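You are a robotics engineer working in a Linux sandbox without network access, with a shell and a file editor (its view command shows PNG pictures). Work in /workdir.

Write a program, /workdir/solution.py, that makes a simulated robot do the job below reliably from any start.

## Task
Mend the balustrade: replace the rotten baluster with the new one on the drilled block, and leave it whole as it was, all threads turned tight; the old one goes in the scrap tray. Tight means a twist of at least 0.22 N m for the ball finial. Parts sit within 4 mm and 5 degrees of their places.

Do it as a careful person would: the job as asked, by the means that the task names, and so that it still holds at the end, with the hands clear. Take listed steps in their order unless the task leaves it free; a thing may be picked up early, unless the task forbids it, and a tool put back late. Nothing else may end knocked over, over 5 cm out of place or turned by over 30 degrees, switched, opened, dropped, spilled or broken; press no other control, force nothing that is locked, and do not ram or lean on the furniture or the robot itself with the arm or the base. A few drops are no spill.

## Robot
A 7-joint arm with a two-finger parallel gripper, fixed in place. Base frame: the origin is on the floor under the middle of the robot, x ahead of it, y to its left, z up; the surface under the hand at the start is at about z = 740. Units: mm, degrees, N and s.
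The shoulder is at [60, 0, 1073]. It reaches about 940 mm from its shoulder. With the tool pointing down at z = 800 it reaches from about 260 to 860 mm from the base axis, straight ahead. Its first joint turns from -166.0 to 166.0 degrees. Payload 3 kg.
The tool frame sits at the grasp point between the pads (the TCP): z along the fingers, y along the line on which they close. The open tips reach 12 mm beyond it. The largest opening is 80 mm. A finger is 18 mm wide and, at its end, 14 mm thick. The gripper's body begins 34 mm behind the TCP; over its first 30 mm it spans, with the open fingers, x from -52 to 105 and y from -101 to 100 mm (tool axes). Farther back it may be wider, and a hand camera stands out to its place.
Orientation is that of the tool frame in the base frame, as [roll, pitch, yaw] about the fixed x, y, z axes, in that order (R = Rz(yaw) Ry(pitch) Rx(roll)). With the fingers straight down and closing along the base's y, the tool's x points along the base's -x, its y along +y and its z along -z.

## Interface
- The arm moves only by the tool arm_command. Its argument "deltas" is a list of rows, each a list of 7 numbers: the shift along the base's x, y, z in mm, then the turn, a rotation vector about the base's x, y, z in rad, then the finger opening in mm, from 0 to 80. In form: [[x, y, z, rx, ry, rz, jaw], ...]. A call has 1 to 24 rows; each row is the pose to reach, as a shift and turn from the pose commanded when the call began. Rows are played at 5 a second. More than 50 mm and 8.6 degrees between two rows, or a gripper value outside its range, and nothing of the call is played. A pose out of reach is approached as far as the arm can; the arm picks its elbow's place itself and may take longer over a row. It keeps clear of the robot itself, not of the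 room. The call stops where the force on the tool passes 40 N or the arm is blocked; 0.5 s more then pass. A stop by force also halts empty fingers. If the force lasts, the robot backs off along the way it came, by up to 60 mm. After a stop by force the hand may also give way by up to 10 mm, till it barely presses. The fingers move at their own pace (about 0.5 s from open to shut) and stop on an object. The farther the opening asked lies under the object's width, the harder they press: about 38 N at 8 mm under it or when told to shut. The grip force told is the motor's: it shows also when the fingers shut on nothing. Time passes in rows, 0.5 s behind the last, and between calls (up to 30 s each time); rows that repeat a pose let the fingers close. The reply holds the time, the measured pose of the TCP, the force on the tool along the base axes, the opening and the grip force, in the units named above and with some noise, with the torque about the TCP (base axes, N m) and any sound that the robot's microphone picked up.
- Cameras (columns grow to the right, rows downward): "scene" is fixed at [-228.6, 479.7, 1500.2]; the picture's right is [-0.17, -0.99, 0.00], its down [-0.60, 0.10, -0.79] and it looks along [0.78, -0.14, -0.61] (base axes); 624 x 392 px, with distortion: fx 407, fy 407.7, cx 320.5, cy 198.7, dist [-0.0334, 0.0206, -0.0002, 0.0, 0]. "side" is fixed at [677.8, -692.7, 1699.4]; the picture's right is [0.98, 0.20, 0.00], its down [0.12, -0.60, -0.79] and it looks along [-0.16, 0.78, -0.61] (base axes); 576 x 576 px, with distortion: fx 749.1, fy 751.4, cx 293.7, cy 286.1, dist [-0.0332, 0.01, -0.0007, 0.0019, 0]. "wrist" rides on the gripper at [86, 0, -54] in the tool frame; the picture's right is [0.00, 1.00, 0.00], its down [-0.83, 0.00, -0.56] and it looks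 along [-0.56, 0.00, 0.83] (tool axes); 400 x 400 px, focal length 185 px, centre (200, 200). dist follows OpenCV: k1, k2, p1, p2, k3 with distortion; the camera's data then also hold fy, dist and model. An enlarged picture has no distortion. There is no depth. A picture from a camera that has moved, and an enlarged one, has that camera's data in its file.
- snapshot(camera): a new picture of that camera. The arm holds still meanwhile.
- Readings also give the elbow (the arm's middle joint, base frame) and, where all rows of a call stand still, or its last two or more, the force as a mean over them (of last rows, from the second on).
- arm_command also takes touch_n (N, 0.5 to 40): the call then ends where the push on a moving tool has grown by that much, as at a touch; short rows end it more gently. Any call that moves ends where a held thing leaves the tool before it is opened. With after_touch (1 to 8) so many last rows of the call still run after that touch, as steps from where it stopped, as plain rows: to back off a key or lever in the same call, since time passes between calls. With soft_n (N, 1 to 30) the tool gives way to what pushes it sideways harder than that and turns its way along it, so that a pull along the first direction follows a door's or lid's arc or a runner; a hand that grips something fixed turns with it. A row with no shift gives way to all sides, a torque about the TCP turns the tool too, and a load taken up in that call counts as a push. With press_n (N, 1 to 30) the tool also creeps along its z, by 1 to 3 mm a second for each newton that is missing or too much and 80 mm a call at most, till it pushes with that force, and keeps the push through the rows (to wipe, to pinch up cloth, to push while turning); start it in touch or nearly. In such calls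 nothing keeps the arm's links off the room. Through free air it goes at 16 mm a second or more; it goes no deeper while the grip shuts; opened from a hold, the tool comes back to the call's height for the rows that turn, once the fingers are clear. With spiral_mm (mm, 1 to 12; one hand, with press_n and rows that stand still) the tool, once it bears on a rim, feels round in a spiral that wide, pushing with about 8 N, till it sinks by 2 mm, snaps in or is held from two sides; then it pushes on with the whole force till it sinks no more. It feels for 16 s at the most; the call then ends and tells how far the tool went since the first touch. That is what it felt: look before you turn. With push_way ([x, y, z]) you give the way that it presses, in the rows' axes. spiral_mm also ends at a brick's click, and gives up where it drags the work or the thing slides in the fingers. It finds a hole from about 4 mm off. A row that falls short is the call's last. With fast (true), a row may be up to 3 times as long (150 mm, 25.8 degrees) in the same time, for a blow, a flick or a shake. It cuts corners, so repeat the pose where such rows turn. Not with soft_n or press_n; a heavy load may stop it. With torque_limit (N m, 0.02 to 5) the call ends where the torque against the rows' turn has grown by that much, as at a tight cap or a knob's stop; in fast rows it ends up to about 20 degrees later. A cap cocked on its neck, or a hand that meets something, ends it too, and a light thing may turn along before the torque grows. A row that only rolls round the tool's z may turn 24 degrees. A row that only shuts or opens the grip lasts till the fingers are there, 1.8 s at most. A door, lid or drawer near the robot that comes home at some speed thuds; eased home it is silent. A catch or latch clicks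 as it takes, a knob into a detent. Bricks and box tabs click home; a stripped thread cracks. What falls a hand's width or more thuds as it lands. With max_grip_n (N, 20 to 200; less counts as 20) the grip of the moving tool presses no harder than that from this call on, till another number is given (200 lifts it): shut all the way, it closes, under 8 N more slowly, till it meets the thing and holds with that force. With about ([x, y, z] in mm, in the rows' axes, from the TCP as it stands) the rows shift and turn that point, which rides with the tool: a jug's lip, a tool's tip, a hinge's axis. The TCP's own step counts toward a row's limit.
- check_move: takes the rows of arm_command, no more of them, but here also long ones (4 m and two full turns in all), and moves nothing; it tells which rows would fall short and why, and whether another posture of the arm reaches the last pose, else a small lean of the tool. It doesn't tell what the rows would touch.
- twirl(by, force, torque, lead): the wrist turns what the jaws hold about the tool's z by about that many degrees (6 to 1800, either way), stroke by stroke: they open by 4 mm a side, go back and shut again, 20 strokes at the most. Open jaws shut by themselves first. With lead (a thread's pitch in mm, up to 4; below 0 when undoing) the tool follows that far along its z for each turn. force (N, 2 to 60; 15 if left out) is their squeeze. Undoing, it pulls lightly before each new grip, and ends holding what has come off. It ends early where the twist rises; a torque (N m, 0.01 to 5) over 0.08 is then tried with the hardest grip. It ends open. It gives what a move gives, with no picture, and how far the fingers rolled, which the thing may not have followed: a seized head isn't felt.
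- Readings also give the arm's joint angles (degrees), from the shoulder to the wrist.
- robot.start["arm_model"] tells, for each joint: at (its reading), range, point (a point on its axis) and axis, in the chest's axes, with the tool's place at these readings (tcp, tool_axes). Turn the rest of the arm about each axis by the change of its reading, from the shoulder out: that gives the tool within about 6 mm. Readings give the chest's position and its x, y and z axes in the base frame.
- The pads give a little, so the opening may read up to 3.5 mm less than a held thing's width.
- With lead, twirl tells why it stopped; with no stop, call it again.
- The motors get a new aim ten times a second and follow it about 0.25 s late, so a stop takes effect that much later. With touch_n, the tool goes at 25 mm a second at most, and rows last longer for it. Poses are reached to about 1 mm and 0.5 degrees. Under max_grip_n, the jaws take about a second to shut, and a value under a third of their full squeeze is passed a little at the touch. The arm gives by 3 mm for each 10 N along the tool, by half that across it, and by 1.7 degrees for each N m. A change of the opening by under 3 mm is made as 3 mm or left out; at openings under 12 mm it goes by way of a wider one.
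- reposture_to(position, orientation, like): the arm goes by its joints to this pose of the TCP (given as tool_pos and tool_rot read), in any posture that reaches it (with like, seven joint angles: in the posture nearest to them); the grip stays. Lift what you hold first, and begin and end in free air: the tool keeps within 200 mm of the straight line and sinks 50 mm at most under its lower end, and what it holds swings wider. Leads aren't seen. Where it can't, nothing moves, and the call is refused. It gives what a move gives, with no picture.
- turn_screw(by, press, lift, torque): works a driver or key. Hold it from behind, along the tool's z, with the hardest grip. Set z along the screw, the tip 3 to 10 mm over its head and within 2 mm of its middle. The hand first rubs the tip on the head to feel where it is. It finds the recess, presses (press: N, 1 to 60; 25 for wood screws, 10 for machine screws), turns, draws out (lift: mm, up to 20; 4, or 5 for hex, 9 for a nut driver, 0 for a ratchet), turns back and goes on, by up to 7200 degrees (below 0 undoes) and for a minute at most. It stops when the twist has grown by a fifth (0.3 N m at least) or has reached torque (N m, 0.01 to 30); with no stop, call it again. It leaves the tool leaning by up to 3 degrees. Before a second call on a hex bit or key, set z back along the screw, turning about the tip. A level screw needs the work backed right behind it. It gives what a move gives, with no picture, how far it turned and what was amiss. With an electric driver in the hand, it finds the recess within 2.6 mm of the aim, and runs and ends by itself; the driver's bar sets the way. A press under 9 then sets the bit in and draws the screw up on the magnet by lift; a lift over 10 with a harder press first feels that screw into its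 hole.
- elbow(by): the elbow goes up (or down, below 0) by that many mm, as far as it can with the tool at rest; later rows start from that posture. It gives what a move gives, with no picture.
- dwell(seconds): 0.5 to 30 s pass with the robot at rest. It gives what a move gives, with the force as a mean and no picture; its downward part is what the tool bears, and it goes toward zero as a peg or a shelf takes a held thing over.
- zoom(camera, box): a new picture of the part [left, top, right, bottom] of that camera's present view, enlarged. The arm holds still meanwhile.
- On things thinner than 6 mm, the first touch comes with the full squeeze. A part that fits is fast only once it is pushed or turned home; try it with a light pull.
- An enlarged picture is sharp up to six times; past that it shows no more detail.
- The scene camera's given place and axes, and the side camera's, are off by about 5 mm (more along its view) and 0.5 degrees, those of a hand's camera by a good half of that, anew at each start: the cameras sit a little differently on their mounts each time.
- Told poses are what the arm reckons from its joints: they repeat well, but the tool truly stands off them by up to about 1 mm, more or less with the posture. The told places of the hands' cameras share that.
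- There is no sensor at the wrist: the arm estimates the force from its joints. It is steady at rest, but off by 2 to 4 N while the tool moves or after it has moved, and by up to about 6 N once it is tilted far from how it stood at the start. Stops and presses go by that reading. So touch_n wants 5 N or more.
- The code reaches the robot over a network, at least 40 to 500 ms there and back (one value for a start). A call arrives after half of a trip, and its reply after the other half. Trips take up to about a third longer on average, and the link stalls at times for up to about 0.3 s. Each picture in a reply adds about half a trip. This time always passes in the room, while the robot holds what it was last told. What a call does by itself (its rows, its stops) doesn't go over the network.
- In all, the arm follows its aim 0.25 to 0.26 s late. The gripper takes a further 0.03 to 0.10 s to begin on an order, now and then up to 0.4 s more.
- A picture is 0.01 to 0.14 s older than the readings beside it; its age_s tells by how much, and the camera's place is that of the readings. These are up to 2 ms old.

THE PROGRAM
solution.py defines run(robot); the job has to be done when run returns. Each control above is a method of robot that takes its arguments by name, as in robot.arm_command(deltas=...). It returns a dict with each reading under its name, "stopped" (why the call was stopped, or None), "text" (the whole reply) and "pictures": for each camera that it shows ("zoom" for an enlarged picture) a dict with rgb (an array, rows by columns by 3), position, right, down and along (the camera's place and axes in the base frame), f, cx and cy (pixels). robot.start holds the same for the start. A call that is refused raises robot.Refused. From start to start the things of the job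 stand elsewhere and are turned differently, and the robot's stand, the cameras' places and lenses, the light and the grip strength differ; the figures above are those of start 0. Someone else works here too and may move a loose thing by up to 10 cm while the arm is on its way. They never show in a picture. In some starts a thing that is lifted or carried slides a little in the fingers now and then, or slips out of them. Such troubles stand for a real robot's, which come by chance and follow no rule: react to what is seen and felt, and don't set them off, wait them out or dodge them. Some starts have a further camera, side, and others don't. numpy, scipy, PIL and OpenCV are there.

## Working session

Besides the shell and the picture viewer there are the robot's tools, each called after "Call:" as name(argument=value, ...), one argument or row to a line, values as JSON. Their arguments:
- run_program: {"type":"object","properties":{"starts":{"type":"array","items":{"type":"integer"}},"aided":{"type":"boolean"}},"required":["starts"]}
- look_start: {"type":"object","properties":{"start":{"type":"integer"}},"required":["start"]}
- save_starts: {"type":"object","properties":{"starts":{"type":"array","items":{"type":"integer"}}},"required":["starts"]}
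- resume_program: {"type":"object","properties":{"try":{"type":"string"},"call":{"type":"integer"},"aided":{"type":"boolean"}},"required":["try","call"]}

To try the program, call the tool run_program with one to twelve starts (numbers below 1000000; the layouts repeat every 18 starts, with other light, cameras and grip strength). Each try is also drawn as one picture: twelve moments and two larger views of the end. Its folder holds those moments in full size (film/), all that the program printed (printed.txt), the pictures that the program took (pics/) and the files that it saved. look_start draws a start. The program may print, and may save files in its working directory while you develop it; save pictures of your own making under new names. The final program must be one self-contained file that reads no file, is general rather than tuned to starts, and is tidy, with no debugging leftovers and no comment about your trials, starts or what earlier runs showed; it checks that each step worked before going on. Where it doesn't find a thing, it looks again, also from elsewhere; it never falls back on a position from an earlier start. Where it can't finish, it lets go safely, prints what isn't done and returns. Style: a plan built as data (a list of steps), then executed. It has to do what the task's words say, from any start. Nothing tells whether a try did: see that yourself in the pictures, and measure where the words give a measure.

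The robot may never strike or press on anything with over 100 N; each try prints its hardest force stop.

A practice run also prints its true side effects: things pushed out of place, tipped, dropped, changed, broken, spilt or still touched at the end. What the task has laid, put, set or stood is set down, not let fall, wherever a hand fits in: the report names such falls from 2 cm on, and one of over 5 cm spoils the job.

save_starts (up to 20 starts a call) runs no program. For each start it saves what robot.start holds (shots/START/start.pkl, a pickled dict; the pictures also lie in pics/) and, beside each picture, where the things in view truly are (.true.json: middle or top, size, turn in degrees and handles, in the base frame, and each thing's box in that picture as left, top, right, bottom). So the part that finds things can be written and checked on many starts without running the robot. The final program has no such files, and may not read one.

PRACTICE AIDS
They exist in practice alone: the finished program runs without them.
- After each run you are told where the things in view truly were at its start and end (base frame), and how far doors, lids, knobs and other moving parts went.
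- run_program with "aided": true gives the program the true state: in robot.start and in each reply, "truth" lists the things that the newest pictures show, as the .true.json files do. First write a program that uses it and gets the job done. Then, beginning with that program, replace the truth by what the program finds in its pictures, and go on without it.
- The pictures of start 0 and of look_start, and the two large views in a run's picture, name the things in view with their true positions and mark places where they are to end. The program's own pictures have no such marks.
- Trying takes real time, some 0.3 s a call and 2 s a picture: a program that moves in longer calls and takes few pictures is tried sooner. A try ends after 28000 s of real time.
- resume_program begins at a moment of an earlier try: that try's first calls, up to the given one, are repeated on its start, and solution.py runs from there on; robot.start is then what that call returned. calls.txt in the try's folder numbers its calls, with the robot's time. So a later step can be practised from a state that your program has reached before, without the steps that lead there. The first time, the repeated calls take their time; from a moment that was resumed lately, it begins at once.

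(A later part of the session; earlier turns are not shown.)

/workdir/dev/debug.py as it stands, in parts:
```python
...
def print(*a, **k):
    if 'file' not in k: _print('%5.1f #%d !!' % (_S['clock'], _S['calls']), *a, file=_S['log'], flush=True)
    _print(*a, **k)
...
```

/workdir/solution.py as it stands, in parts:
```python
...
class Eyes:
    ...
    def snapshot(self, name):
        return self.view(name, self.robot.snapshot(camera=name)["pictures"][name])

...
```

```bash
cd /workdir && cat src/60_job.py; sed -n 258,310p src/70_skills.py
```

```text
# ---------------------------------------------------------------- finding things and getting about

TRAVEL_HEIGHT = 285.0       # over the bench, for the lowest point of the hand and its load
CARRY_HEIGHT = 65.0         # the same, where a load passes over nothing tall
GOOD_FIT, ROUGH_FIT = 0.55, 0.25    # shares of an outline seen; the rough one does till the camera is set right
LEVEL = (0.3, 0.3)          # how far, in degrees, a standing thing may be off the level


class Workplace:
    """The things on the bench as the cameras show them, and safe ways among them."""

    def __init__(self, robot):
        self.arm = Arm(robot)
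        self.eyes = Eyes(robot, self.arm)
        self.sill, self.tray, self.block = Part("sill", SILL), Part("tray", TRAY), Part("block", BLOCK)
        self.balusters = [Part("baluster", BALUSTER, vec(x, 0, SILL_TOP + SHOULDER_Z)) for x in SOCKET_X]
        self.parts = {part.name: part for part in (
            Part("drilled rail", DRILLED_RAIL, vec(0, 0, POST_TOP + 7)),
            Part("handrail", HANDRAIL, vec(0, 0, POST_TOP + 25)),
            Part("first finial", FINIAL, vec(STUD_X[0], 0, POST_TOP + 36 + FINIAL_FOOT)),
            Part("second finial", FINIAL, vec(STUD_X[1], 0, POST_TOP + 36 + FINIAL_FOOT)))}
        self.things = [self.sill] + self.balusters + list(self.parts.values())
        self.sill.origin = vec(*Bench.MIDDLE[:2], BENCH_Z)
        for part in self.things[1:]:
            part.set_on(self.sill, part.home)
        self.bench, self.first_stand, self.views, self.cloud, self.blocked = None, None, [], {}, []
        self.random = np.random.default_rng(0)

    def group(self, part):
        """The parts that stand and move together with this one, the carrying one first."""
        base = part.base or part
        return [base] + [thing for thing in self.things if thing.base is base]

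    def besides(self, parts):
        return [thing for thing in self.things if thing not in parts]

    def obstacles(self, ignore):
        things = self.besides(list(ignore) + [self.arm.held])
        for thing in things:
            if thing not in self.cloud:
                cloud = thing.local(thing.fill(10))
                self.cloud[thing] = cloud[TRAY_HOLLOW.distance(cloud) > 0] if thing is self.tray else cloud
        return np.vstack([thing.world(self.cloud[thing]) for thing in things]
                         + ([self.bench.points] if self.bench else []))

    def moving_bodies(self, pose, opening):
        held, bodies = self.arm.held, arm_bodies(pose, opening)
        return bodies + ([Body("load", [held.kind.hull], *self.arm.carried(pose))] if held else [])

    def gaps(self, pose, points, opening=None):
        """How far, up to 40 mm, the fingers, gripper, wrist, forearm and load stay from the points and the bench."""
        points, gaps = points[np.abs(points[:, :2] - pose.position[:2]).max(1) < 420], []
        for body in self.moving_bodies(pose, self.arm.jaw if opening is None else opening):
            lowest = body.fill(999)[:, 2].min()
            near = body.local(points[points[:, 2] > lowest - 40])
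            over_bench = 40.0 if body.name == "fingers" else (lowest - BENCH_Z) * (1 if body.name == "load" else 4)
            gaps.append(min(40.0, over_bench, *(box.distance(near).min() for box in body.solids if len(near))))
        return np.array(gaps)

    def worth(self, pose, points, opening=None):
        """How good a pose is to grip or let go in, with the way to it; poor near one that has proved blocked."""
        gap = min(self.gaps(pose.backed(back), points, opening)[:4].min() for back in (0, 65))
        return min(gap, 3 * gap) - pose.strain() - sum(max(0, 60 - pose.apart_from(other)) for other in self.blocked)

    def way_up(self, pose, points):
        """Where the hand has to go from pose so that it can rise without brushing or hooking anything."""
        wanted, choices = np.minimum(self.gaps(pose, points), 14) - 2, []
        ways = [-pose.axes[:, 2]] + [heading(angle) for angle in range(0, 360, 45)]
        for shift in [0 * UP] + [length * way for length in (30, 70, 120) for way in ways]:
            via = pose.shifted(shift)
            top = via.shifted(max(0, BENCH_Z + TRAVEL_HEIGHT - via.position[2]) * UP)
            lack = max(0, via.strain() - pose.strain() - 2) + max(
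                0, *((wanted - self.gaps(p, points)).max() for p in pose.line_to(via, 15) + via.line_to(top, 15)))
            choices.append((lack + 0.03 * np.linalg.norm(shift), via))
            if lack == 0:
                break
        return min(choices, key=lambda choice: choice[0])[1]

    def route(self, goal):
        """The poses that lead to goal: straight if that is short and clear, else over the top of all things."""
        start, points = self.arm.aim, self.obstacles([])
        if np.linalg.norm((goal.position - start.position)[:2]) < 160:
            straight = [pose.within_reach() for pose in start.line_to(goal, 20.0)[:-1]] + [goal]
            wanted = np.minimum(np.minimum(self.gaps(start, points), self.gaps(goal, points)), 22) - 3
            if all((self.gaps(pose, points) >= wanted).all() for pose in straight):
                return straight
        hang = max(pose.position[2] - body.fill(999)[:, 2].min()
                   for pose in start.line_to(goal, 999, 15) + [start] for body in self.moving_bodies(pose, 80))
        out, back = self.way_up(start, points), self.way_up(goal, points)
        ends = [vec(azimuth(p.position), np.linalg.norm((p.position - SHOULDER)[:2]),
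                    max(p.position[2], BENCH_Z + TRAVEL_HEIGHT + hang), *p.angles) for p in (out, back)]
        ways = []
        for t in np.linspace(0, 1, 2 + int(abs(ends[1][0] - ends[0][0]) / 20)):
            side, radius, z, *angles = ends[0] + t * (ends[1] - ends[0])
            ways.append(Pose(around_robot(side, radius, z), *angles).within_reach())
        if self.arm.held:
            ways = self.lowered(ways, points, BENCH_Z + CARRY_HEIGHT + hang, out, back)
        poses = start.line_to(out, 10.0)
        for way in ways:
            poses += [pose.within_reach() for pose in poses[-1].line_to(way, 40.0)]
        return poses + poses[-1].line_to(back, 20.0) + back.line_to(goal, 10.0)

    def lowered(self, ways, points, floor, out, back):
        """A way over the top, let down as far as all stays well clear: a load is carried no higher than need be."""
        poses = ways[:1] + [pose.within_reach() for a, b in zip(ways, ways[1:]) for pose in a.line_to(b, 25.0, 6.0)]
        heights = []
        for pose in poses:
            strain, lower = pose.strain() + 1, pose.shifted(-25 * UP)
            while lower.position[2] > floor and lower.strain() <= strain and self.gaps(lower, points).min() > 30:
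                lower = lower.shifted(-25 * UP)
            heights.append(lower.position[2] + 25)
        heights[0], heights[-1] = max(heights[0], out.position[2]), max(heights[-1], back.position[2])
        return [pose.at_height(z) for pose, z in zip(poses, ndimage.maximum_filter1d(heights, 3))]

    def hop(self, goal):
        self.arm.follow(self.route(goal))

    def travel(self, goal):
        """Go to goal; an elbow that has drifted aside is first put right, at a reach that suits the shoulder."""
        arm = self.arm
        if abs(arm.drift()) > 40:
            radius = 400 if arm.joints[1] < 0 else 640
            self.hop(Pose(around_robot(azimuth(arm.aim.position), radius, BENCH_Z + 480), arm.aim.yaw).within_reach())
            arm.straighten()
        self.hop(goal)

    def choose(self, options):
        """Of options (merit, poses to go through, ...), the best one that the joints allow."""
        options = sorted(options, key=lambda option: -option[0])
        for option in options[:20] if len(options) > 1 else []:
            merit, poses = option[:2]
            if merit > options[0][0] - 25 and self.arm.reaches(self.route(poses[0]) + poses[1:]):
                return option
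        return options[0]

    def look_from_above(self, point, height, twist=0.0):
        """Bring the wrist camera this high over the bench and have it face point."""
        yaw = azimuth(point) + twist
        position = point * [1, 1, 0] + (BENCH_Z + height) * UP
        self.travel(Pose(position - 0.25 * (position[2] - point[2]) * heading(yaw), yaw, -8).within_reach())

    def seek(self, views, parts, reach, turns, enough=GOOD_FIT):
        """Search for parts around their present place. Returns whether they were found; else they stay."""
        poses = [part.pose() for part in parts]
        if search(views, parts, self.besides(parts), reach, turns, count=8) > enough:
            return True
        for part, pose in zip(parts, poses):
            part.put(*pose)
        return False

    def confirm(self, views, parts, spread, axes=np.eye(3)):
        """Fit parts near their present place. Returns whether they were seen there; else they stay."""
        poses = [part.pose() for part in parts]
        if fit(views, parts, self.things, spread, axes) > GOOD_FIT:
            return True
        for part, pose in zip(parts, poses):
            part.put(*pose)
        return False

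    def locate(self, part):
        """Look where a part is now, searching from other places if need be. Returns whether it had moved."""
        before, lookout = part.fill(999), self.arm.aim

        def moved():
            return np.abs(part.fill(999) - before).max() > 8

        group = sorted(self.group(part), key=lambda thing: thing is self.block)
        views = [self.eyes.close_up(group)]
        found = self.confirm(views, group, (5, 5, 0.5, 0, 0, 10 if part.kind is FINIAL and part.lies() else 1.5))
        missing = found and part.base is self.sill and not self.confirm(views, [part], (1.5, 1.5, 0.5, *LEVEL, 0.5))
        if missing and part.kind.round:
            self.find_anew(part)
        elif missing or not found:
            self.look_for(part, group)
            if part.kind.rests and not part.base and not moved():   # it is there, but it may have tipped over
                self.find_anew(part)
        if not moved() and self.arm.aim is not lookout:
            self.hop(lookout)
        return moved()

    def look_for(self, part, group):
        """Search for a part and those that stand with it: from here, from above, then all over the bench."""
        turns = np.arange(-45, 46, 3.75) if len(group[0].turns()) > 1 else np.zeros(1)
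        for twist in (None, 0, 90, -90):
            if twist is not None:
                self.look_from_above(part.origin, 400, twist)
            if self.seek([self.eyes.snapshot("wrist")], group, 140, turns):
                return
        if part.kind.rests:
            self.find_anew(part)
        elif not self.seek(self.sweep(0) + self.sweep(90), group, 600, 2 * turns):
            raise Trouble(f"the {part.name} is not to be seen")

    def seats(self, part):
        """How a part could sit on its seat after a fall, also halfway down: the carrying part, place and axes."""
        home, depth = part.home, part.kind.depth
        if part.kind is FINIAL:
            return [(self.sill, home + height * UP, np.eye(3)) for height in np.linspace(0, THREAD_DEPTH, 3)]
        if part.kind is BALUSTER:
            on_block = [(self.block, (BLOCK_TOP + SHOULDER_Z) * UP, np.eye(3))] if part.tint == "wood" else []
            return on_block + ([(self.sill, home, np.eye(3))] if home is not None else [])
        ends = itertools.product(np.linspace(0, depth, 5), repeat=2)
        return [(self.sill, home + (a + b) / 2 * UP, turn([0, (a - b) / np.ptp(STUD_X), 0])) for a, b in ends]

    def find_rest(self, views, part, reach):
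        """Put a part where and how it matches the pictures best. Returns the share of its outline seen there."""
        below, found = part.origin * [1, 1, 0] + self.sill.origin[2] * UP, []

        def rate(base, spread, doubt=0.0):
            seen = fit(views, [part], self.things, spread)
            merit = seen + 0.5 * tint_share(views, part, self.things, part.tint) - doubt
            found.append((merit, seen, base, part.pose()))

        for base, place, axes in self.seats(part):
            part.put(base.world(place), base.axes @ axes)
            rate(base, (2, 2, 3, 1, 1, 1), doubt=-0.1 * (part.kind is FINIAL))
        for tilt, slope, level in part.kind.rests:
            part.put(below + (level + part.kind.height(tilt, slope)) * UP, tipped(tilt, slope))
            seen = search(views, [part], self.besides([part]), reach, part.turns(), count=8)
            if not seen or self.bench and not self.bench.inland[self.bench.cells(part.origin)]:
                continue
            origin, axes = part.pose()
            if slope or 0 < tilt < 85:      # it leans on something
                for roll in (0, 45, 90, -45) if slope else (0,):
                    part.put(origin, axes @ tipped(roll))
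                    fit(views, [part], self.things, (8, 8, 10, 6, 6, 4))
                    rate(None, (3, 3, 3, 4, 4, 2), doubt=0.08)
            else:
                rate(None, (3, 3, 4, *LEVEL, 4))
        _, seen, part.base, pose = max(found, key=lambda entry: entry[0])
        part.put(*pose)
        return seen

    def find_anew(self, part):
        """Find a part that has fallen or been moved: back in a seat, or wherever it has come to rest."""
        last, views = part.pose(), []
        for twists, reach in (((-40, 50), 200), ((140, -90), 350), ((), 1100)):
            for twist in twists:
                self.look_from_above(last[0] * [1, 1, 0] + BENCH_Z * UP, 420, twist)
                views.append(self.eyes.snapshot("wrist"))
            views += [] if twists else self.sweep(0) + self.sweep(90)
            part.base = None
            self.confirm(views, self.group(self.sill), (5, 5, 0.5, 0, 0, 1.5))
            if self.find_rest(views, part, reach) > GOOD_FIT - 0.15:
                closer = []
                for twist in (-70, 30, 130):
                    self.look_from_above(part.origin, 330, twist)
                    closer.append(self.eyes.close_up([part]))
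                if self.find_rest(closer, part, 40) > GOOD_FIT:
                    if not part.kind.round and part.axes[:, 0] @ last[1][:, 0] < 0:     # its ends look alike
                        part.axes = part.axes @ yawed(180)
                    return
            part.put(*last)
        raise Trouble(f"the {part.name} is not to be found")

    def sweep(self, twist):
        """Wrist pictures along that stretch of the bench which lies within reach."""
        sides = np.arange(-150, 151, 5.0)
        ring = np.array([[around_robot(side, radius) for side in sides] for radius in range(400, 751, 25)])
        bench = np.max([view.tint_at("bench", ring, view.clear_of([]))[0] for view in self.eyes.first], axis=0)
        sides = np.r_[sides[bench.sum(0) > 3], azimuth(self.sill.origin)]
        views = []
        for side in np.linspace(sides.min() + 10, sides.max() - 10, 2 + int(np.ptp(sides) / 50)):
            self.look_from_above(around_robot(side, 680), 470, twist)
            views.append(self.eyes.snapshot("wrist"))
        return views

    def size_up(self, frame):
        """Look at the balustrade from several sides, and set the wrist camera right by it. False if it isn't there."""
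        camera = self.eyes.cameras["wrist"]
        self.look_from_above(self.sill.origin + 130 * UP, 480)
        self.views = [self.eyes.snapshot("wrist")]
        if not self.seek(self.views, frame, 140, np.arange(-20, 21, 5.0), ROUGH_FIT):
            return False
        for twist in (140, 30, -80):
            self.look_from_above(self.sill.origin + 130 * UP, 350, twist)
            self.views.append(self.eyes.snapshot("wrist"))
        if fit(self.views, frame, [], (4, 4, 1.5, 0.1, 0.1, 1), camera=camera) > GOOD_FIT:
            return True
        camera.shift, camera.rotation = np.zeros(3), np.eye(3)
        return False

    def find_balustrade(self):
        """Find the balustrade in the first pictures, or else by going along the bench."""
        frame = self.group(self.sill)
        for twist in (None, 0, 90):
            views = self.eyes.first if twist is None else self.sweep(twist)
            move_together(frame, self.sill.origin, (Bench.MIDDLE - self.sill.origin) * [1, 1, 0], np.eye(3))
            if self.seek(views, frame, 800, HALF_TURN, ROUGH_FIT) and self.size_up(frame):
                self.first_stand = self.sill.at(*self.sill.pose())
                return
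        raise Trouble("the balustrade was not found")

    def survey(self):
        """Find the tray and the new baluster, the free places on the bench, and what is in the way."""
        new = self.parts["new baluster"] = Part("new baluster", BALUSTER)
        self.block.origin = self.tray.origin = vec(*Bench.MIDDLE[:2], self.sill.origin[2])
        new.set_on(self.block, (BLOCK_TOP + SHOULDER_Z) * UP)
        missing = [([self.tray], HALF_TURN), ([new, self.block], [0.0])]
        for twist in (0, 90, -60):
            self.views += self.sweep(twist)
            self.eyes.cameras["wrist"].learn_bench(self.views)
            for parts, turns in list(missing):
                if self.seek(self.views, parts, 800, turns):
                    self.things += parts
                    missing.remove((parts, turns))
            if not missing:
                self.bench = Bench(self.views, self.things, self.sill.origin[2])
                return
        raise Trouble(f"the {missing[0][0][0].name} was not found")
                if not part.lies():
                    part.axes = swing(part.axes[:, 2], UP) @ part.axes
                return self.release(part)
            shunned.append(part.at(*part.pose()))
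            arm.move(arm.aim.shifted(50 * UP))
        raise Trouble(f"the {part.name} could not be set down")

    def swivel_path(self, part, place, yaw, lean):
        """Poses that swing the hand up over the held baluster, as far as lean, while its foot stays on place."""
        tool, start = self.arm.tool, np.clip(self.arm.upright_lean(), -80, 80)
        pivot, poses = (part.world(BELLY_Z * UP) - tool.position) @ tool.axes, []
        for tilt, angle in np.linspace((start - self.arm.upright_lean(), start), (0, lean), 19):
            pose = Pose(place - (TIP_Z + BELLY_Z) * Pose(place, yaw, tilt).axes[:, 2], yaw, angle)
            poses.append(pose.shifted(-pose.axes @ pivot))
        return poses

    def swivel(self, part, lean):
        """Stand a baluster that is held crosswise on the bench, and swivel the hand round it in a light grip."""
        arm, points, options = self.arm, self.obstacles([]), []
        for merit, place, yaw in self.free_places(part, [], range(-90, 181, 30)):
            path = self.swivel_path(part, place, yaw, lean)
            merit -= abs(path[0].lean * heading(yaw - azimuth(place))[1])   # leaning sideways swings the elbow out
            if not options or merit + 3 * (40 - path[0].strain()) > max(option[0] for option in options):
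                options.append((merit + 3 * min(self.worth(pose, points) for pose in path[::6]), path, place, yaw))
        _, path, place, yaw = self.choose(options)
        self.travel(path[0].shifted(30 * UP))
        self.check_hold()
        path = self.swivel_path(part, place, yaw, lean)
        arm.feel(path[0].shifted(-5 * UP), 6)
        arm.set_jaw(arm.jaw, max_grip_n=20)
        idle, sink = arm.force[2], path[0].position[2] - arm.tool.position[2]
        for poses in [path[:1]] + [path[k:k + 2] for k in range(1, len(path), 2)]:
            sink += np.clip((idle + 10 - arm.force[2]) / 4, -1, 2.5)    # only a steady press keeps the foot in place
            if arm.play([pose.shifted(-sink * UP) for pose in poses], touch_n=25):
                break
        part.put(place + TIP_Z * UP, swing(part.axes[:, 2], UP) @ part.axes)
        arm.take_hold(part)
        arm.set_jaw(arm.jaw, max_grip_n=200)
        arm.move(arm.aim.shifted(30 * UP))
        self.check_hold()

    def sight_guides(self, part, lookout):
        """From lookout(), find exactly where the studs or the socket for the held part are."""
        for _ in range(4):
            self.travel(lookout().within_reach())
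            if self.locate(self.sill):
                continue
            guides = Body("guides", part.guides(), *self.sill.pose(), tint="grey")
            spread = (1.5, 1.5, 0.2, 0, 0, 0 if part.kind.round else 0.5)
            if fit([self.eyes.close_up([guides])], [guides], self.things, spread) > GOOD_FIT - 0.15:
                move_together(self.group(self.sill), self.sill.origin, guides.origin - self.sill.origin,
                              guides.axes @ self.sill.axes.T)
            return
```

```bash
cd /workdir && python3 -c "
from PIL import Image
names=['042_zoom','045_zoom','107_zoom','109_zoom','111_zoom','115_zoom','118_zoom','127_zoom','133_zoom','136_zoom','149_zoom','152_zoom']
W=Image.new('RGB',(1600,1200))
for i,n in enumerate(names):
    im=Image.open(f'runs/096_start621/pics/{n}.png').convert('RGB').resize((400,400))
    W.paste(im,((i%4)*400,(i//4)*400))
W.save('/tmp/m621.png')
"; cat dev/x523b.py; cat dev/mk.sh; cat src/20_parts.py
```

```text
import numpy as np, math
def show(tag, r):
    t = [(x.get('centre') or x.get('middle'), x.get('yaw')) for x in r.get('truth', []) if ('finial' in x['name'] and x['centre'][2] > 900) or 'sill' in x['name']]
    print(tag, r['clock'], r['tool_pos'], r['tool_rot'][2], 'F', r['ft_force'], 'T', r['torque'][2], 'w', r['gripper_width'], r['gripper_force'], (r['stopped'] or '')[:45], t)
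def step(robot, deg, dz=0, n=2, jaw=24):
    return robot.arm_command(deltas=[[0, 0, dz * k / n, 0, 0, math.radians(deg) * k / n, jaw] for k in range(1, n + 1)])
def passes(robot, tag, n):
    for k in range(2 * n):
        r = step(robot, 4 if k % 2 == 0 else -4)
        if r['stopped'] or abs(r["torque"][2]) > 0.4 or abs(r['tool_pos'][0] - 715.4) > 1.2:
            robot.snapshot(camera='wrist'); show(tag + ' EVENT %d' % k, robot.dwell(seconds=0.5)); return True
    robot.snapshot(camera='wrist'); show(tag + ' none', robot.dwell(seconds=0.5))
# mk.sh [final] | mk.sh RUNDIR FIRSTSTEP ENDSTEP
cd /workdir
if [ "$1" = final ]; then cat src/[1-9]*.py > solution.py; else cat src/[1-9]*.py dev/debug.py > solution.py; fi
if [ -n "$2" ]; then d=$(ls -d /workdir/runs/$1*); echo "_RESUME = ('$d', $2, $3)" >> solution.py; basename $d; grep -m1 "== $2 " $d/log.txt; fi
python3 -c "import solution"; rm -rf __pycache__
if [ -n "$DROPS" ]; then echo "_DROPS[:] = [$DROPS]" >> solution.py; fi
# ---------------------------------------------------------------- the parts (mm)

STUD_X = (-135.0, 135.0)
SOCKET_X = (-81.0, -27.0, 27.0, 81.0)
SILL_TOP, POST_TOP, STUD_TOP = 36.0, 166.0, 211.0
BELLY_Z, SHOULDER_Z, TIP_Z = 42.0, 65.0, 77.5   # a baluster's bellies, shoulders and tenon tips, from its middle
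FINIAL_FOOT = 28.6                      # from the middle of the ball down to the finial's foot
THREAD_PITCH, THREAD_DEPTH = 1.25, 7.5
BLOCK_TOP, TRAY_FLOOR = 24.0, 4.0
HALF_TURN = np.arange(0, 180, 7.5)
BALUSTER_RESTS = ([(90, 0, 0)] + [(0, 0, level) for level in (0, 14, BLOCK_TOP, SILL_TOP)]
                  + [(tilt, 0, level) for tilt in (84, 70, 50, 25) for level in (0, 18, SILL_TOP)])
RAIL_RESTS = [(0, 0, 0), (90, 0, 0), (0, 0, POST_TOP + 14)] + [(0, slope, 0) for slope in range(6, 60, 8)]

HALF_BALUSTER = [(11.2, 1.2), (10.5, 2.6), (7, 6.4), (8.2, 16), (13, 41), (12.3, 47.4), (8.2, 53.2), (11.4, 56.2),
                 (11.4, SHOULDER_Z), (6.1, SHOULDER_Z + 0.01), (6.1, 71), (5.4, 73.5), (3.5, TIP_Z)]


class Kind:
    """A sort of part: its solids, and how it is gripped.

    grip: from its origin up to the grip; width: between the pads; opening: of the fingers on their way to it;
    depth: of its seat; rests: how it may come to rest after a fall, as tilt, slope and level over the bench.
    The first rest is the one in which it lies flat.
    """

    def __init__(self, solids, tint="wood", grip=0.0, width=0.0, opening=0.0, depth=0.0, rests=()):
        self.solids, self.tint, self.rests = solids, tint, rests
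        self.grip, self.width, self.opening, self.depth = grip, width, opening, depth
        self.round = isinstance(solids[0], Lathe)
        self.points = np.vstack([solid.fill(5) for solid in solids])
        self.hull = Box(self.points.min(0), self.points.max(0))

    def height(self, tilt=0.0, slope=0.0):
        """How high its origin is over what it rests on, when it is tipped like this."""
        return -(self.points @ tipped(tilt, slope).T)[:, 2].min()


STUDS = {x: Lathe([(4, POST_TOP), (4, STUD_TOP - 2), (2.9, STUD_TOP)], x) for x in STUD_X}
SOCKETS = {x: Hole(x, SILL_TOP, 6.5) for x in SOCKET_X}
SILL = Kind([Box((-165, -42.5, 0), (165, 42.5, SILL_TOP)), *STUDS.values(), *SOCKETS.values()]
            + [Box((x - 17, -17, SILL_TOP), (x + 17, 17, POST_TOP)) for x in STUD_X])
BALUSTER = Kind([Lathe([(r, -z) for r, z in HALF_BALUSTER[::-1]] + HALF_BALUSTER)],
                grip=51, width=24.5, opening=42, depth=12.5, rests=BALUSTER_RESTS)
DRILLED_RAIL = Kind([Box((-160, -19, -7), (160, 19, 7))]
                    + [Hole(x, 7, 5) for x in STUD_X] + [Hole(x, 7, 6.5) for x in SOCKET_X],
                    grip=8, width=38, opening=52, depth=45, rests=RAIL_RESTS)
HANDRAIL = Kind([Box((-172.5, -25, -11), (172.5, 25, 11), 2.0)] + [Hole(x, 11, 5) for x in STUD_X],
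                grip=4, width=50, opening=64, depth=31, rests=RAIL_RESTS)
FINIAL = Kind([Lathe([(15, -FINIAL_FOOT), (15, -23.8), (7.5, -17.1), (8.2, -14.8), (13.5, -10.2), (16.7, -3.1),
                      (17, 2.9), (13.7, 11.2), (8, 15.6), (2.3, 17.1)])],
              width=33.5, opening=52, depth=2,
              rests=[(tilt, 0, level) for tilt in (86, 0, 180) for level in (0, SILL_TOP, POST_TOP + 36)])
BLOCK = Kind([Bound([(48, 0), (48, BLOCK_TOP)])], tint="grey")
TRAY = Kind([Pan((-59, -104, 0), (59, 104, 29), 1.5)], tint="red")
TRAY_HOLLOW = Box((-48, -93, 1), (48, 93, 99))


class Part(Body):
    """A thing of the job.

    base is the part that carries it and home its place on the sill; slack is how many degrees a finial is undone.
    A part that has fallen is still to be set down properly, wherever it has landed.
    """

    def __init__(self, name, kind, home=None):
        super().__init__(name, kind.solids, tint=kind.tint)
        self.kind, self.home, self.base, self.slack, self.fallen = kind, home, None, 0.0, False

    def set_on(self, base, place):
        self.base = base
        self.put(base.world(place), base.axes)

    def lies(self):
        return self.tilt() > 12

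    def is_upended(self):
        """Whether a rail stands on its edge, or a finial on its ball."""
        return self.kind is FINIAL and self.tilt() > 150 or not self.kind.round and abs(self.axes[2, 1]) > 0.5

    def long_axis(self):
        return self.axes[:, 2 if self.kind.round and not self.is_upended() else 0]

    def turns(self):
        """The turns about the upright that make the part look different."""
        if abs(self.axes[2, 2]) < 0.98 if self.kind.round else abs(self.axes[2, 0]) > 0.05:
            return np.r_[HALF_TURN, HALF_TURN + 180]
        return [0.0] if self.kind.round else HALF_TURN

    def is_righted_by(self, grip):
        """Whether the hand, from this grip, can turn the lying part upright and still stay off the bench."""
        head = self.axes[:, 2]
        if self.kind is BALUSTER:
            return abs(self.local(grip.position)[2]) > 25
        lean = grip.lean - math.degrees(math.atan2(-head @ heading(grip.yaw), head[2]))
        return -68 < lean < 48 and abs(grip.axes[:, 1] @ head) < 0.2

    def opening(self):
        """How wide the fingers are on their way to the part; a lying finial may be taken end to end."""
        return self.kind.opening + 12 * (self.kind is FINIAL and self.lies())

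    def grip_point(self):
        return self.world(self.kind.grip * UP)

    def guides(self):
        """The studs or the socket that the part goes onto."""
        if not self.kind.round:
            return list(STUDS.values())
        return [{**STUDS, **SOCKETS}[self.home[0]]]
```

View /tmp/m621.png

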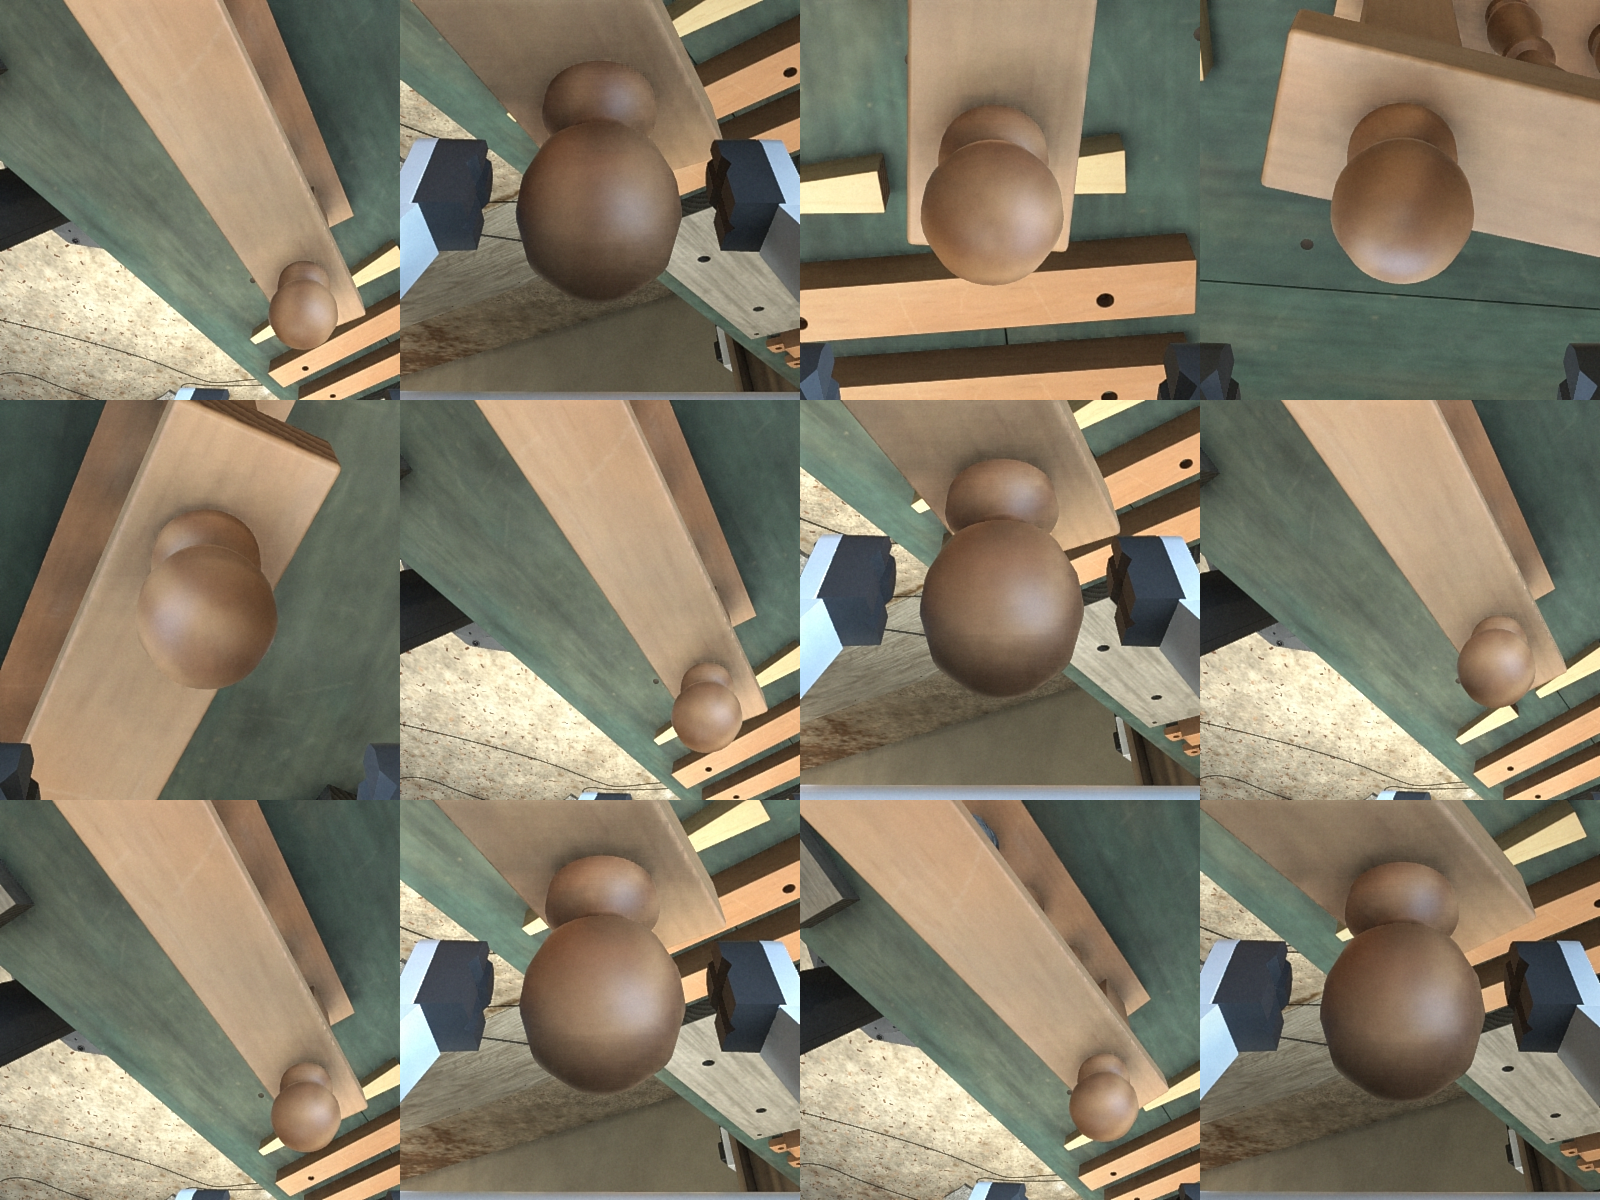

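```bash
cd /workdir && cat > dev/x621.py <<'EOF'
import numpy as np, math
from scipy.spatial.transform import Rotation
def show(tag, r):
    t = [(x['name'][:6], x.get('centre') or x.get('middle'), x.get('yaw'), x.get('tilt')) for x in r.get('truth', []) if ('finial' in x['name']) or 'sill' in x['name']]
    print(tag, r['clock'], r['tool_pos'], r['tool_rot'], 'F', r['ft_force'], 'T', r['torque'], 'w', r['gripper_width'], r['gripper_force'], (r['stopped'] or '')[:80], t)
def step(robot, deg, dz=0, n=2, jaw=24, **k):
    return robot.arm_command(deltas=[[0, 0, dz * i / n, 0, 0, math.radians(deg) * i / n, jaw] for i in range(1, n + 1)], **k)
def run(robot):
    show('start', robot.start)
    print(robot.start['text'])
    robot.snapshot(camera='wrist'); r = robot.dwell(seconds=0.5); show('dwell', r)
    print([x for x in r.get('truth', []) if 'finial' in x['name']])
    for k in range(12):
        r = step(robot, 6)
        show('turn %d' % k, r)
        if abs(r['torque'][2]) > 0.6: break
    show('up', step(robot, 0, 3))
    show('down', step(robot, 0, -3))
    robot.snapshot(camera='wrist'); show('dwell', robot.dwell(seconds=0.5))
EOF
cp dev/x621.py solution.py
```

```text
(no output)
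```

Call:
resume_program(
  try="096_start621",
  call=96,
  aided=true,
)

```text
start 621: the program ran to its end; ended at 215 s after 18 calls; force stops 0; side effects: grille finial is still touched; picture: runs/097_start621/film.png
truly, at the start (base frame, mm): balustrade sill middle [671.0, 356.0, 846.0], turned -54.0 degrees; baluster middle [624.0, 422.0, 841.0], turned -54.0 degrees; baluster middle [409.0, 327.0, 829.0], turned -57.0 degrees; baluster middle [687.0, 335.0, 841.0], turned -54.0 degrees; baluster middle [719.0, 291.0, 841.0], turned -54.0 degrees; drilled rail middle [671.0, 356.0, 913.0], turned -54.0 degrees; handrail middle [671.0, 356.0, 931.0], turned -54.0 degrees; ball finial middle [592.0, 465.0, 965.0], turned -54.0 degrees; ball finial middle [751.0, 248.0, 965.0], turned -54.0 degrees; rotten baluster middle [655.0, 378.0, 841.0], turned -54.0 degrees; scrap tray top [183.0, 748.0, 744.0], turned -45.0 degrees
truly, at the end (base frame, mm): balustrade sill middle [671.0, 357.0, 846.0], turned -54.0 degrees; baluster middle [623.0, 422.0, 841.0], turned -54.0 degrees; baluster middle [409.0, 327.0, 829.0], turned -57.0 degrees; baluster middle [688.0, 335.0, 841.0], turned -54.0 degrees; baluster middle [720.0, 292.0, 841.0], turned -54.0 degrees; drilled rail middle [671.0, 357.0, 913.0], turned -54.0 degrees; handrail middle [671.0, 357.0, 931.0], turned -54.0 degrees; ball finial middle [591.0, 466.0, 965.0], turned -54.0 degrees; ball finial middle [752.0, 248.0, 973.0], turned 77.0 degrees; rotten baluster middle [655.0, 379.0, 841.0], turned -54.0 degrees; scrap tray top [183.0, 748.0, 744.0], turned -45.0 degrees; cramp wedge middle [840.0, 175.0, 752.0], turned 45.0 degrees; cramp wedge middle [741.0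, 76.0, 752.0], turned 45.0 degrees; frame stile middle [854.0, 76.0, 755.0], turned -135.0 degrees; drilled block middle [409.0, 327.0, 752.0], turned -57.0 degrees
f', [751.0, 248.0, 972.0], 76.0, 0)]
turn 5 205.6 [750.1, 249.2, 979.0] [-179.9, -0.1, 135.0] F [1.8, 1.5, 0.4] T [-0.04, 0.19, -0.29] w 32.6 38.5  [('balust', [671.0, 357.0, 846.0], -54.0, 0), ('ball f', [591.0, 466.0, 965.0], -54.0, 0), ('ball f', [751.0, 248.0, 972.0], 76.0, 0)]
turn 6 206.6 [750.1, 249.1, 979.0] [-179.9, -0.1, 141.3] F [-0.2, 2.2, -1.6] T [-0.14, 0.27, -0.29] w 32.6 36.9  [('balust', [671.0, 357.0, 846.0], -54.0, 0), ('ball f', [591.0, 466.0, 965.0], -54.0, 0), ('ball f', [751.0, 248.0, 972.0], 76.0, 0)]
turn 7 207.5 [750.0, 249.0, 979.0] [-179.9, -0.1, 147.7] F [1.3, 2.0, -0.5] T [-0.23, 0.31, -0.02] w 32.0 35.4  [('balust', [671.0, 357.0, 846.0], -54.0, 0), ('ball f', [591.0, 466.0, 965.0], -54.0, 0), ('ball f', [751.0, 248.0, 972.0], 76.0, 0)]
turn 8 208.5 [749.9, 248.9, 979.0] [-179.9, -0.1, 153.0] F [0.2, 0.6, -0.9] T [0.0, 0.08, -0.45] w 32.0 35.8  [('balust', [671.0, 357.0, 846.0], -54.0, 0), ('ball f', [591.0, 466.0, 965.0], -54.0, 0), ('ball f', [751.0, 248.0, 972.0], 76.0, 0)]
turn 9 209.4 [750.3, 248.7, 979.1] [-179.9, -0.1, 158.8] F [0.8, 1.0, -0.5] T [-0.05, 0.13, -0.44] w 32.3 36.9  [('balust', [671.0, 357.0, 846.0], -54.0, 0), ('ball f', [591.0, 466.0, 965.0], -54.0, 0), ('ball f', [751.0, 248.0, 972.0], 76.0, 0)]
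turn 10 210.4 [750.0, 248.7, 979.1] [-179.9, -0.2, 165.0] F [-0.7, -2.9, -0.1] T [-0.03, 0.21, -0.44] w 32.6 37.8  [('balust', [671.0, 357.0, 846.0], -54.0, 0), ('ball f', [591.0, 466.0, 965.0], -54.0, 0), ('ball f', [751.0, 248.0, 972.0], 76.0, 0)]
turn 11 211.3 [750.1, 248.8, 979.2] [-179.9, -0.1, 171.2] F [1.0, 0.4, -1.3] T [-0.11, 0.29, -0.18] w 32.6 37.6  [('balust', [671.0, 357.0, 846.0], -54.0, 0), ('ball f', [591.0, 466.0, 965.0], -54.0, 0), ('ball f', [752.0, 248.0, 972.0], 76.0, 0)]
up 212.4 [750.1, 248.8, 982.5] [-179.9, -0.1, 171.6] F [0.5, 1.1, -1.5] T [-0.2, 0.28, 0.17] w 32.6 37.3  [('balust', [671.0, 357.0, 846.0], -54.0, 0), ('ball f', [591.0, 466.0, 965.0], -54.0, 0), ('ball f', [752.0, 248.0, 976.0], 77.0, 0)]
down 213.4 [750.4, 248.7, 979.3] [-179.9, -0.1, 171.6] F [-0.3, 1.4, -0.4] T [-0.24, 0.24, 0.24] w 32.6 37.4  [('balust', [671.0, 357.0, 846.0], -54.0, 0), ('ball f', [591.0, 466.0, 965.0], -54.0, 0), ('ball f', [752.0, 248.0, 972.0], 77.0, 0)]
dwell 214.8 [750.4, 248.7, 979.5] [-179.9, -0.1, 171.6] F [-0.2, 1.3, -0.4] T [-0.22, 0.24, 0.26] w 32.6 37.3  [('balust', [671.0, 357.0, 846.0], -54.0, 0), ('ball f', [591.0, 466.0, 965.0], -54.0, 0), ('ball f', [752.0, 248.0, 973.0], 77.0, 0)]
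```

```bash
cd /workdir && cp dev/final_b.py solution.py && cut -c1-700 runs/097_start621/printed.txt | head -40
```

```text
start 198.8 [750.4, 248.8, 978.8] [179.8, 0.0, 100.1] F [-0.7, 1.1, -0.7] T [0.0, -0.13, 0.29] w 32.6 37.7  [('balust', [671.0, 357.0, 846.0], -54.0, 0), ('ball f', [591.0, 466.0, 965.0], -54.0, 0), ('ball f', [751.0, 248.0, 972.0], 75.0, 0)]
clock: 198.8
tool_pos: [750.4, 248.8, 978.8]
tool_rot: [179.8, 0.0, 100.1]
ft_force: [-0.7, 1.1, -0.7]
mean force: [-0.6, 1.05, -0.77]
torque: [0.0, -0.13, 0.29]
gripper_width: 32.6
gripper_force: 37.7
joint angles: [22.2, 38.5, -3.3, 75.9, 2.2, 65.5, 98.6]
elbow: [304.1, 94.1, 1268.9]
joints allow a turn about the tool's z of: [20.0, -330.0]
chest position: [0.0, 0.0, 1073.1]
chest axes: [[1.0, 0.0, 0.0], [0.0, 1.0, 0.0], [0.0, 0.0, 1.0]]
dwell 199.9 [750.4, 248.8, 978.8] [179.8, 0.0, 100.1] F [-0.6, 1.0, -0.8] T [-0.01, -0.09, 0.27] w 32.6 37.2  [('balust', [671.0, 357.0, 846.0], -54.0, 0), ('ball f', [591.0, 466.0, 965.0], -54.0, 0), ('ball f', [751.0, 248.0, 972.0], 75.0, 0)]
[{'name': 'ball finial', 'centre': [591.0, 466.0, 965.0], 'size': [34.0, 34.0, 46.0], 'yaw': -54.0, 'tilt': 0, 'foot_top_z': [942.0, 987.0]}, {'name': 'ball finial', 'centre': [751.0, 248.0, 972.0], 'size': [34.0, 34.0, 46.0], 'yaw': 75.0, 'tilt': 0, 'foot_top_z': [949.0, 995.0]}]
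turn 0 200.8 [750.3, 249.1, 978.8] [180.0, 0.0, 105.1] F [-0.7, 1.4, -0.5] T [-0.05, -0.12, -0.35] w 32.6 37.1  [('balust', [671.0, 357.0, 846.0], -54.0, 0), ('ball f', [591.0, 466.0, 965.0], -54.0, 0), ('ball f', [751.0, 248.0, 972.0], 76.0, 0)]
turn 1 201.8 [750.3, 248.9, 978.8] [-179.9, -0.1, 111.4] F [0.9, 0.8, -0.9] T [-0.06, 0.14, -0.2] w 32.6 36.9  [('balust', [671.0, 357.0, 846.0], -54.0, 0), ('ball f', [591.0, 466.0, 965.0], -54.0, 0), ('ball f', [751.0, 248.0, 972.0], 76.0, 0)]
turn 2 202.8 [750.0, 249.3, 979.0] [-179.9, -0.1, 117.7] F [0.8, 0.9, -1.8] T [0.02, 0.24, -0.08] w 32.0 36.0  [('balust', [671.0, 357.0, 846.0], -54.0, 0), ('ball f', [591.0, 466.0, 965.0], -54.0, 0), ('ball f', [751.0, 248.0, 972.0], 76.0, 0)]
turn 3 203.7 [750.3, 248.6, 979.1] [-179.9, -0.1, 122.8] F [0.1, -0.7, -1.8] T [0.05, 0.07, -0.46] w 32.0 35.8  [('balust', [671.0, 357.0, 846.0], -54.0, 0), ('ball f', [591.0, 466.0, 965.0], -54.0, 0), ('ball f', [751.0, 248.0, 972.0], 76.0, 0)]
turn 4 204.7 [750.3, 249.3, 979.0] [-179.9, -0.1, 128.9] F [0.5, 0.2, 1.8] T [-0.07, 0.2, -0.45] w 32.3 36.6  [('balust', [671.0, 357.0, 846.0], -54.0, 0), ('ball f', [591.0, 466.0, 965.0], -54.0, 0), ('ball f', [751.0, 248.0, 972.0], 76.0, 0)]
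turn 5 205.6 [750.1, 249.2, 979.0] [-179.9, -0.1, 135.0] F [1.8, 1.5, 0.4] T [-0.04, 0.19, -0.29] w 32.6 38.5  [('balust', [671.0, 357.0, 846.0], -54.0, 0), ('ball f', [591.0, 466.0, 965.0], -54.0, 0), ('ball f', [751.0, 248.0, 972.0], 76.0, 0)]
turn 6 206.6 [750.1, 249.1, 979.0] [-179.9, -0.1, 141.3] F [-0.2, 2.2, -1.6] T [-0.14, 0.27, -0.29] w 32.6 36.9  [('balust', [671.0, 357.0, 846.0], -54.0, 0), ('ball f', [591.0, 466.0, 965.0], -54.0, 0), ('ball f', [751.0, 248.0, 972.0], 76.0, 0)]
turn 7 207.5 [750.0, 249.0, 979.0] [-179.9, -0.1, 147.7] F [1.3, 2.0, -0.5] T [-0.23, 0.31, -0.02] w 32.0 35.4  [('balust', [671.0, 357.0, 846.0], -54.0, 0), ('ball f', [591.0, 466.0, 965.0], -54.0, 0), ('ball f', [751.0, 248.0, 972.0], 76.0, 0)]
turn 8 208.5 [749.9, 248.9, 979.0] [-179.9, -0.1, 153.0] F [0.2, 0.6, -0.9] T [0.0, 0.08, -0.45] w 32.0 35.8  [('balust', [671.0, 357.0, 846.0], -54.0, 0), ('ball f', [591.0, 466.0, 965.0], -54.0, 0), ('ball f', [751.0, 248.0, 972.0], 76.0, 0)]
turn 9 209.4 [750.3, 248.7, 979.1] [-179.9, -0.1, 158.8] F [0.8, 1.0, -0.5] T [-0.05, 0.13, -0.44] w 32.3 36.9  [('balust', [671.0, 357.0, 846.0], -54.0, 0), ('ball f', [591.0, 466.0, 965.0], -54.0, 0), ('ball f', [751.0, 248.0, 972.0], 76.0, 0)]
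turn 10 210.4 [750.0, 248.7, 979.1] [-179.9, -0.2, 165.0] F [-0.7, -2.9, -0.1] T [-0.03, 0.21, -0.44] w 32.6 37.8  [('balust', [671.0, 357.0, 846.0], -54.0, 0), ('ball f', [591.0, 466.0, 965.0], -54.0, 0), ('ball f', [751.0, 248.0, 972.0], 76.0, 0)]
turn 11 211.3 [750.1, 248.8, 979.2] [-179.9, -0.1, 171.2] F [1.0, 0.4, -1.3] T [-0.11, 0.29, -0.18] w 32.6 37.6  [('balust', [671.0, 357.0, 846.0], -54.0, 0), ('ball f', [591.0, 466.0, 965.0], -54.0, 0), ('ball f', [752.0, 248.0, 972.0], 76.0, 0)]
up 212.4 [750.1, 248.8, 982.5] [-179.9, -0.1, 171.6] F [0.5, 1.1, -1.5] T [-0.2, 0.28, 0.17] w 32.6 37.3  [('balust', [671.0, 357.0, 846.0], -54.0, 0), ('ball f', [591.0, 466.0, 965.0], -54.0, 0), ('ball f', [752.0, 248.0, 976.0], 77.0, 0)]
down 213.4 [750.4, 248.7, 979.3] [-179.9, -0.1, 171.6] F [-0.3, 1.4, -0.4] T [-0.24, 0.24, 0.24] w 32.6 37.4  [('balust', [671.0, 357.0, 846.0], -54.0, 0), ('ball f', [591.0, 466.0, 965.0], -54.0, 0), ('ball f', [752.0, 248.0, 972.0], 77.0, 0)]
dwell 214.8 [750.4, 248.7, 979.5] [-179.9, -0.1, 171.6] F [-0.2, 1.3, -0.4] T [-0.22, 0.24, 0.26] w 32.6 37.3  [('balust', [671.0, 357.0, 846.0], -54.0, 0), ('ball f', [591.0, 466.0, 965.0], -54.0, 0), ('ball f', [752.0, 248.0, 973.0], 77.0, 0)]
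```

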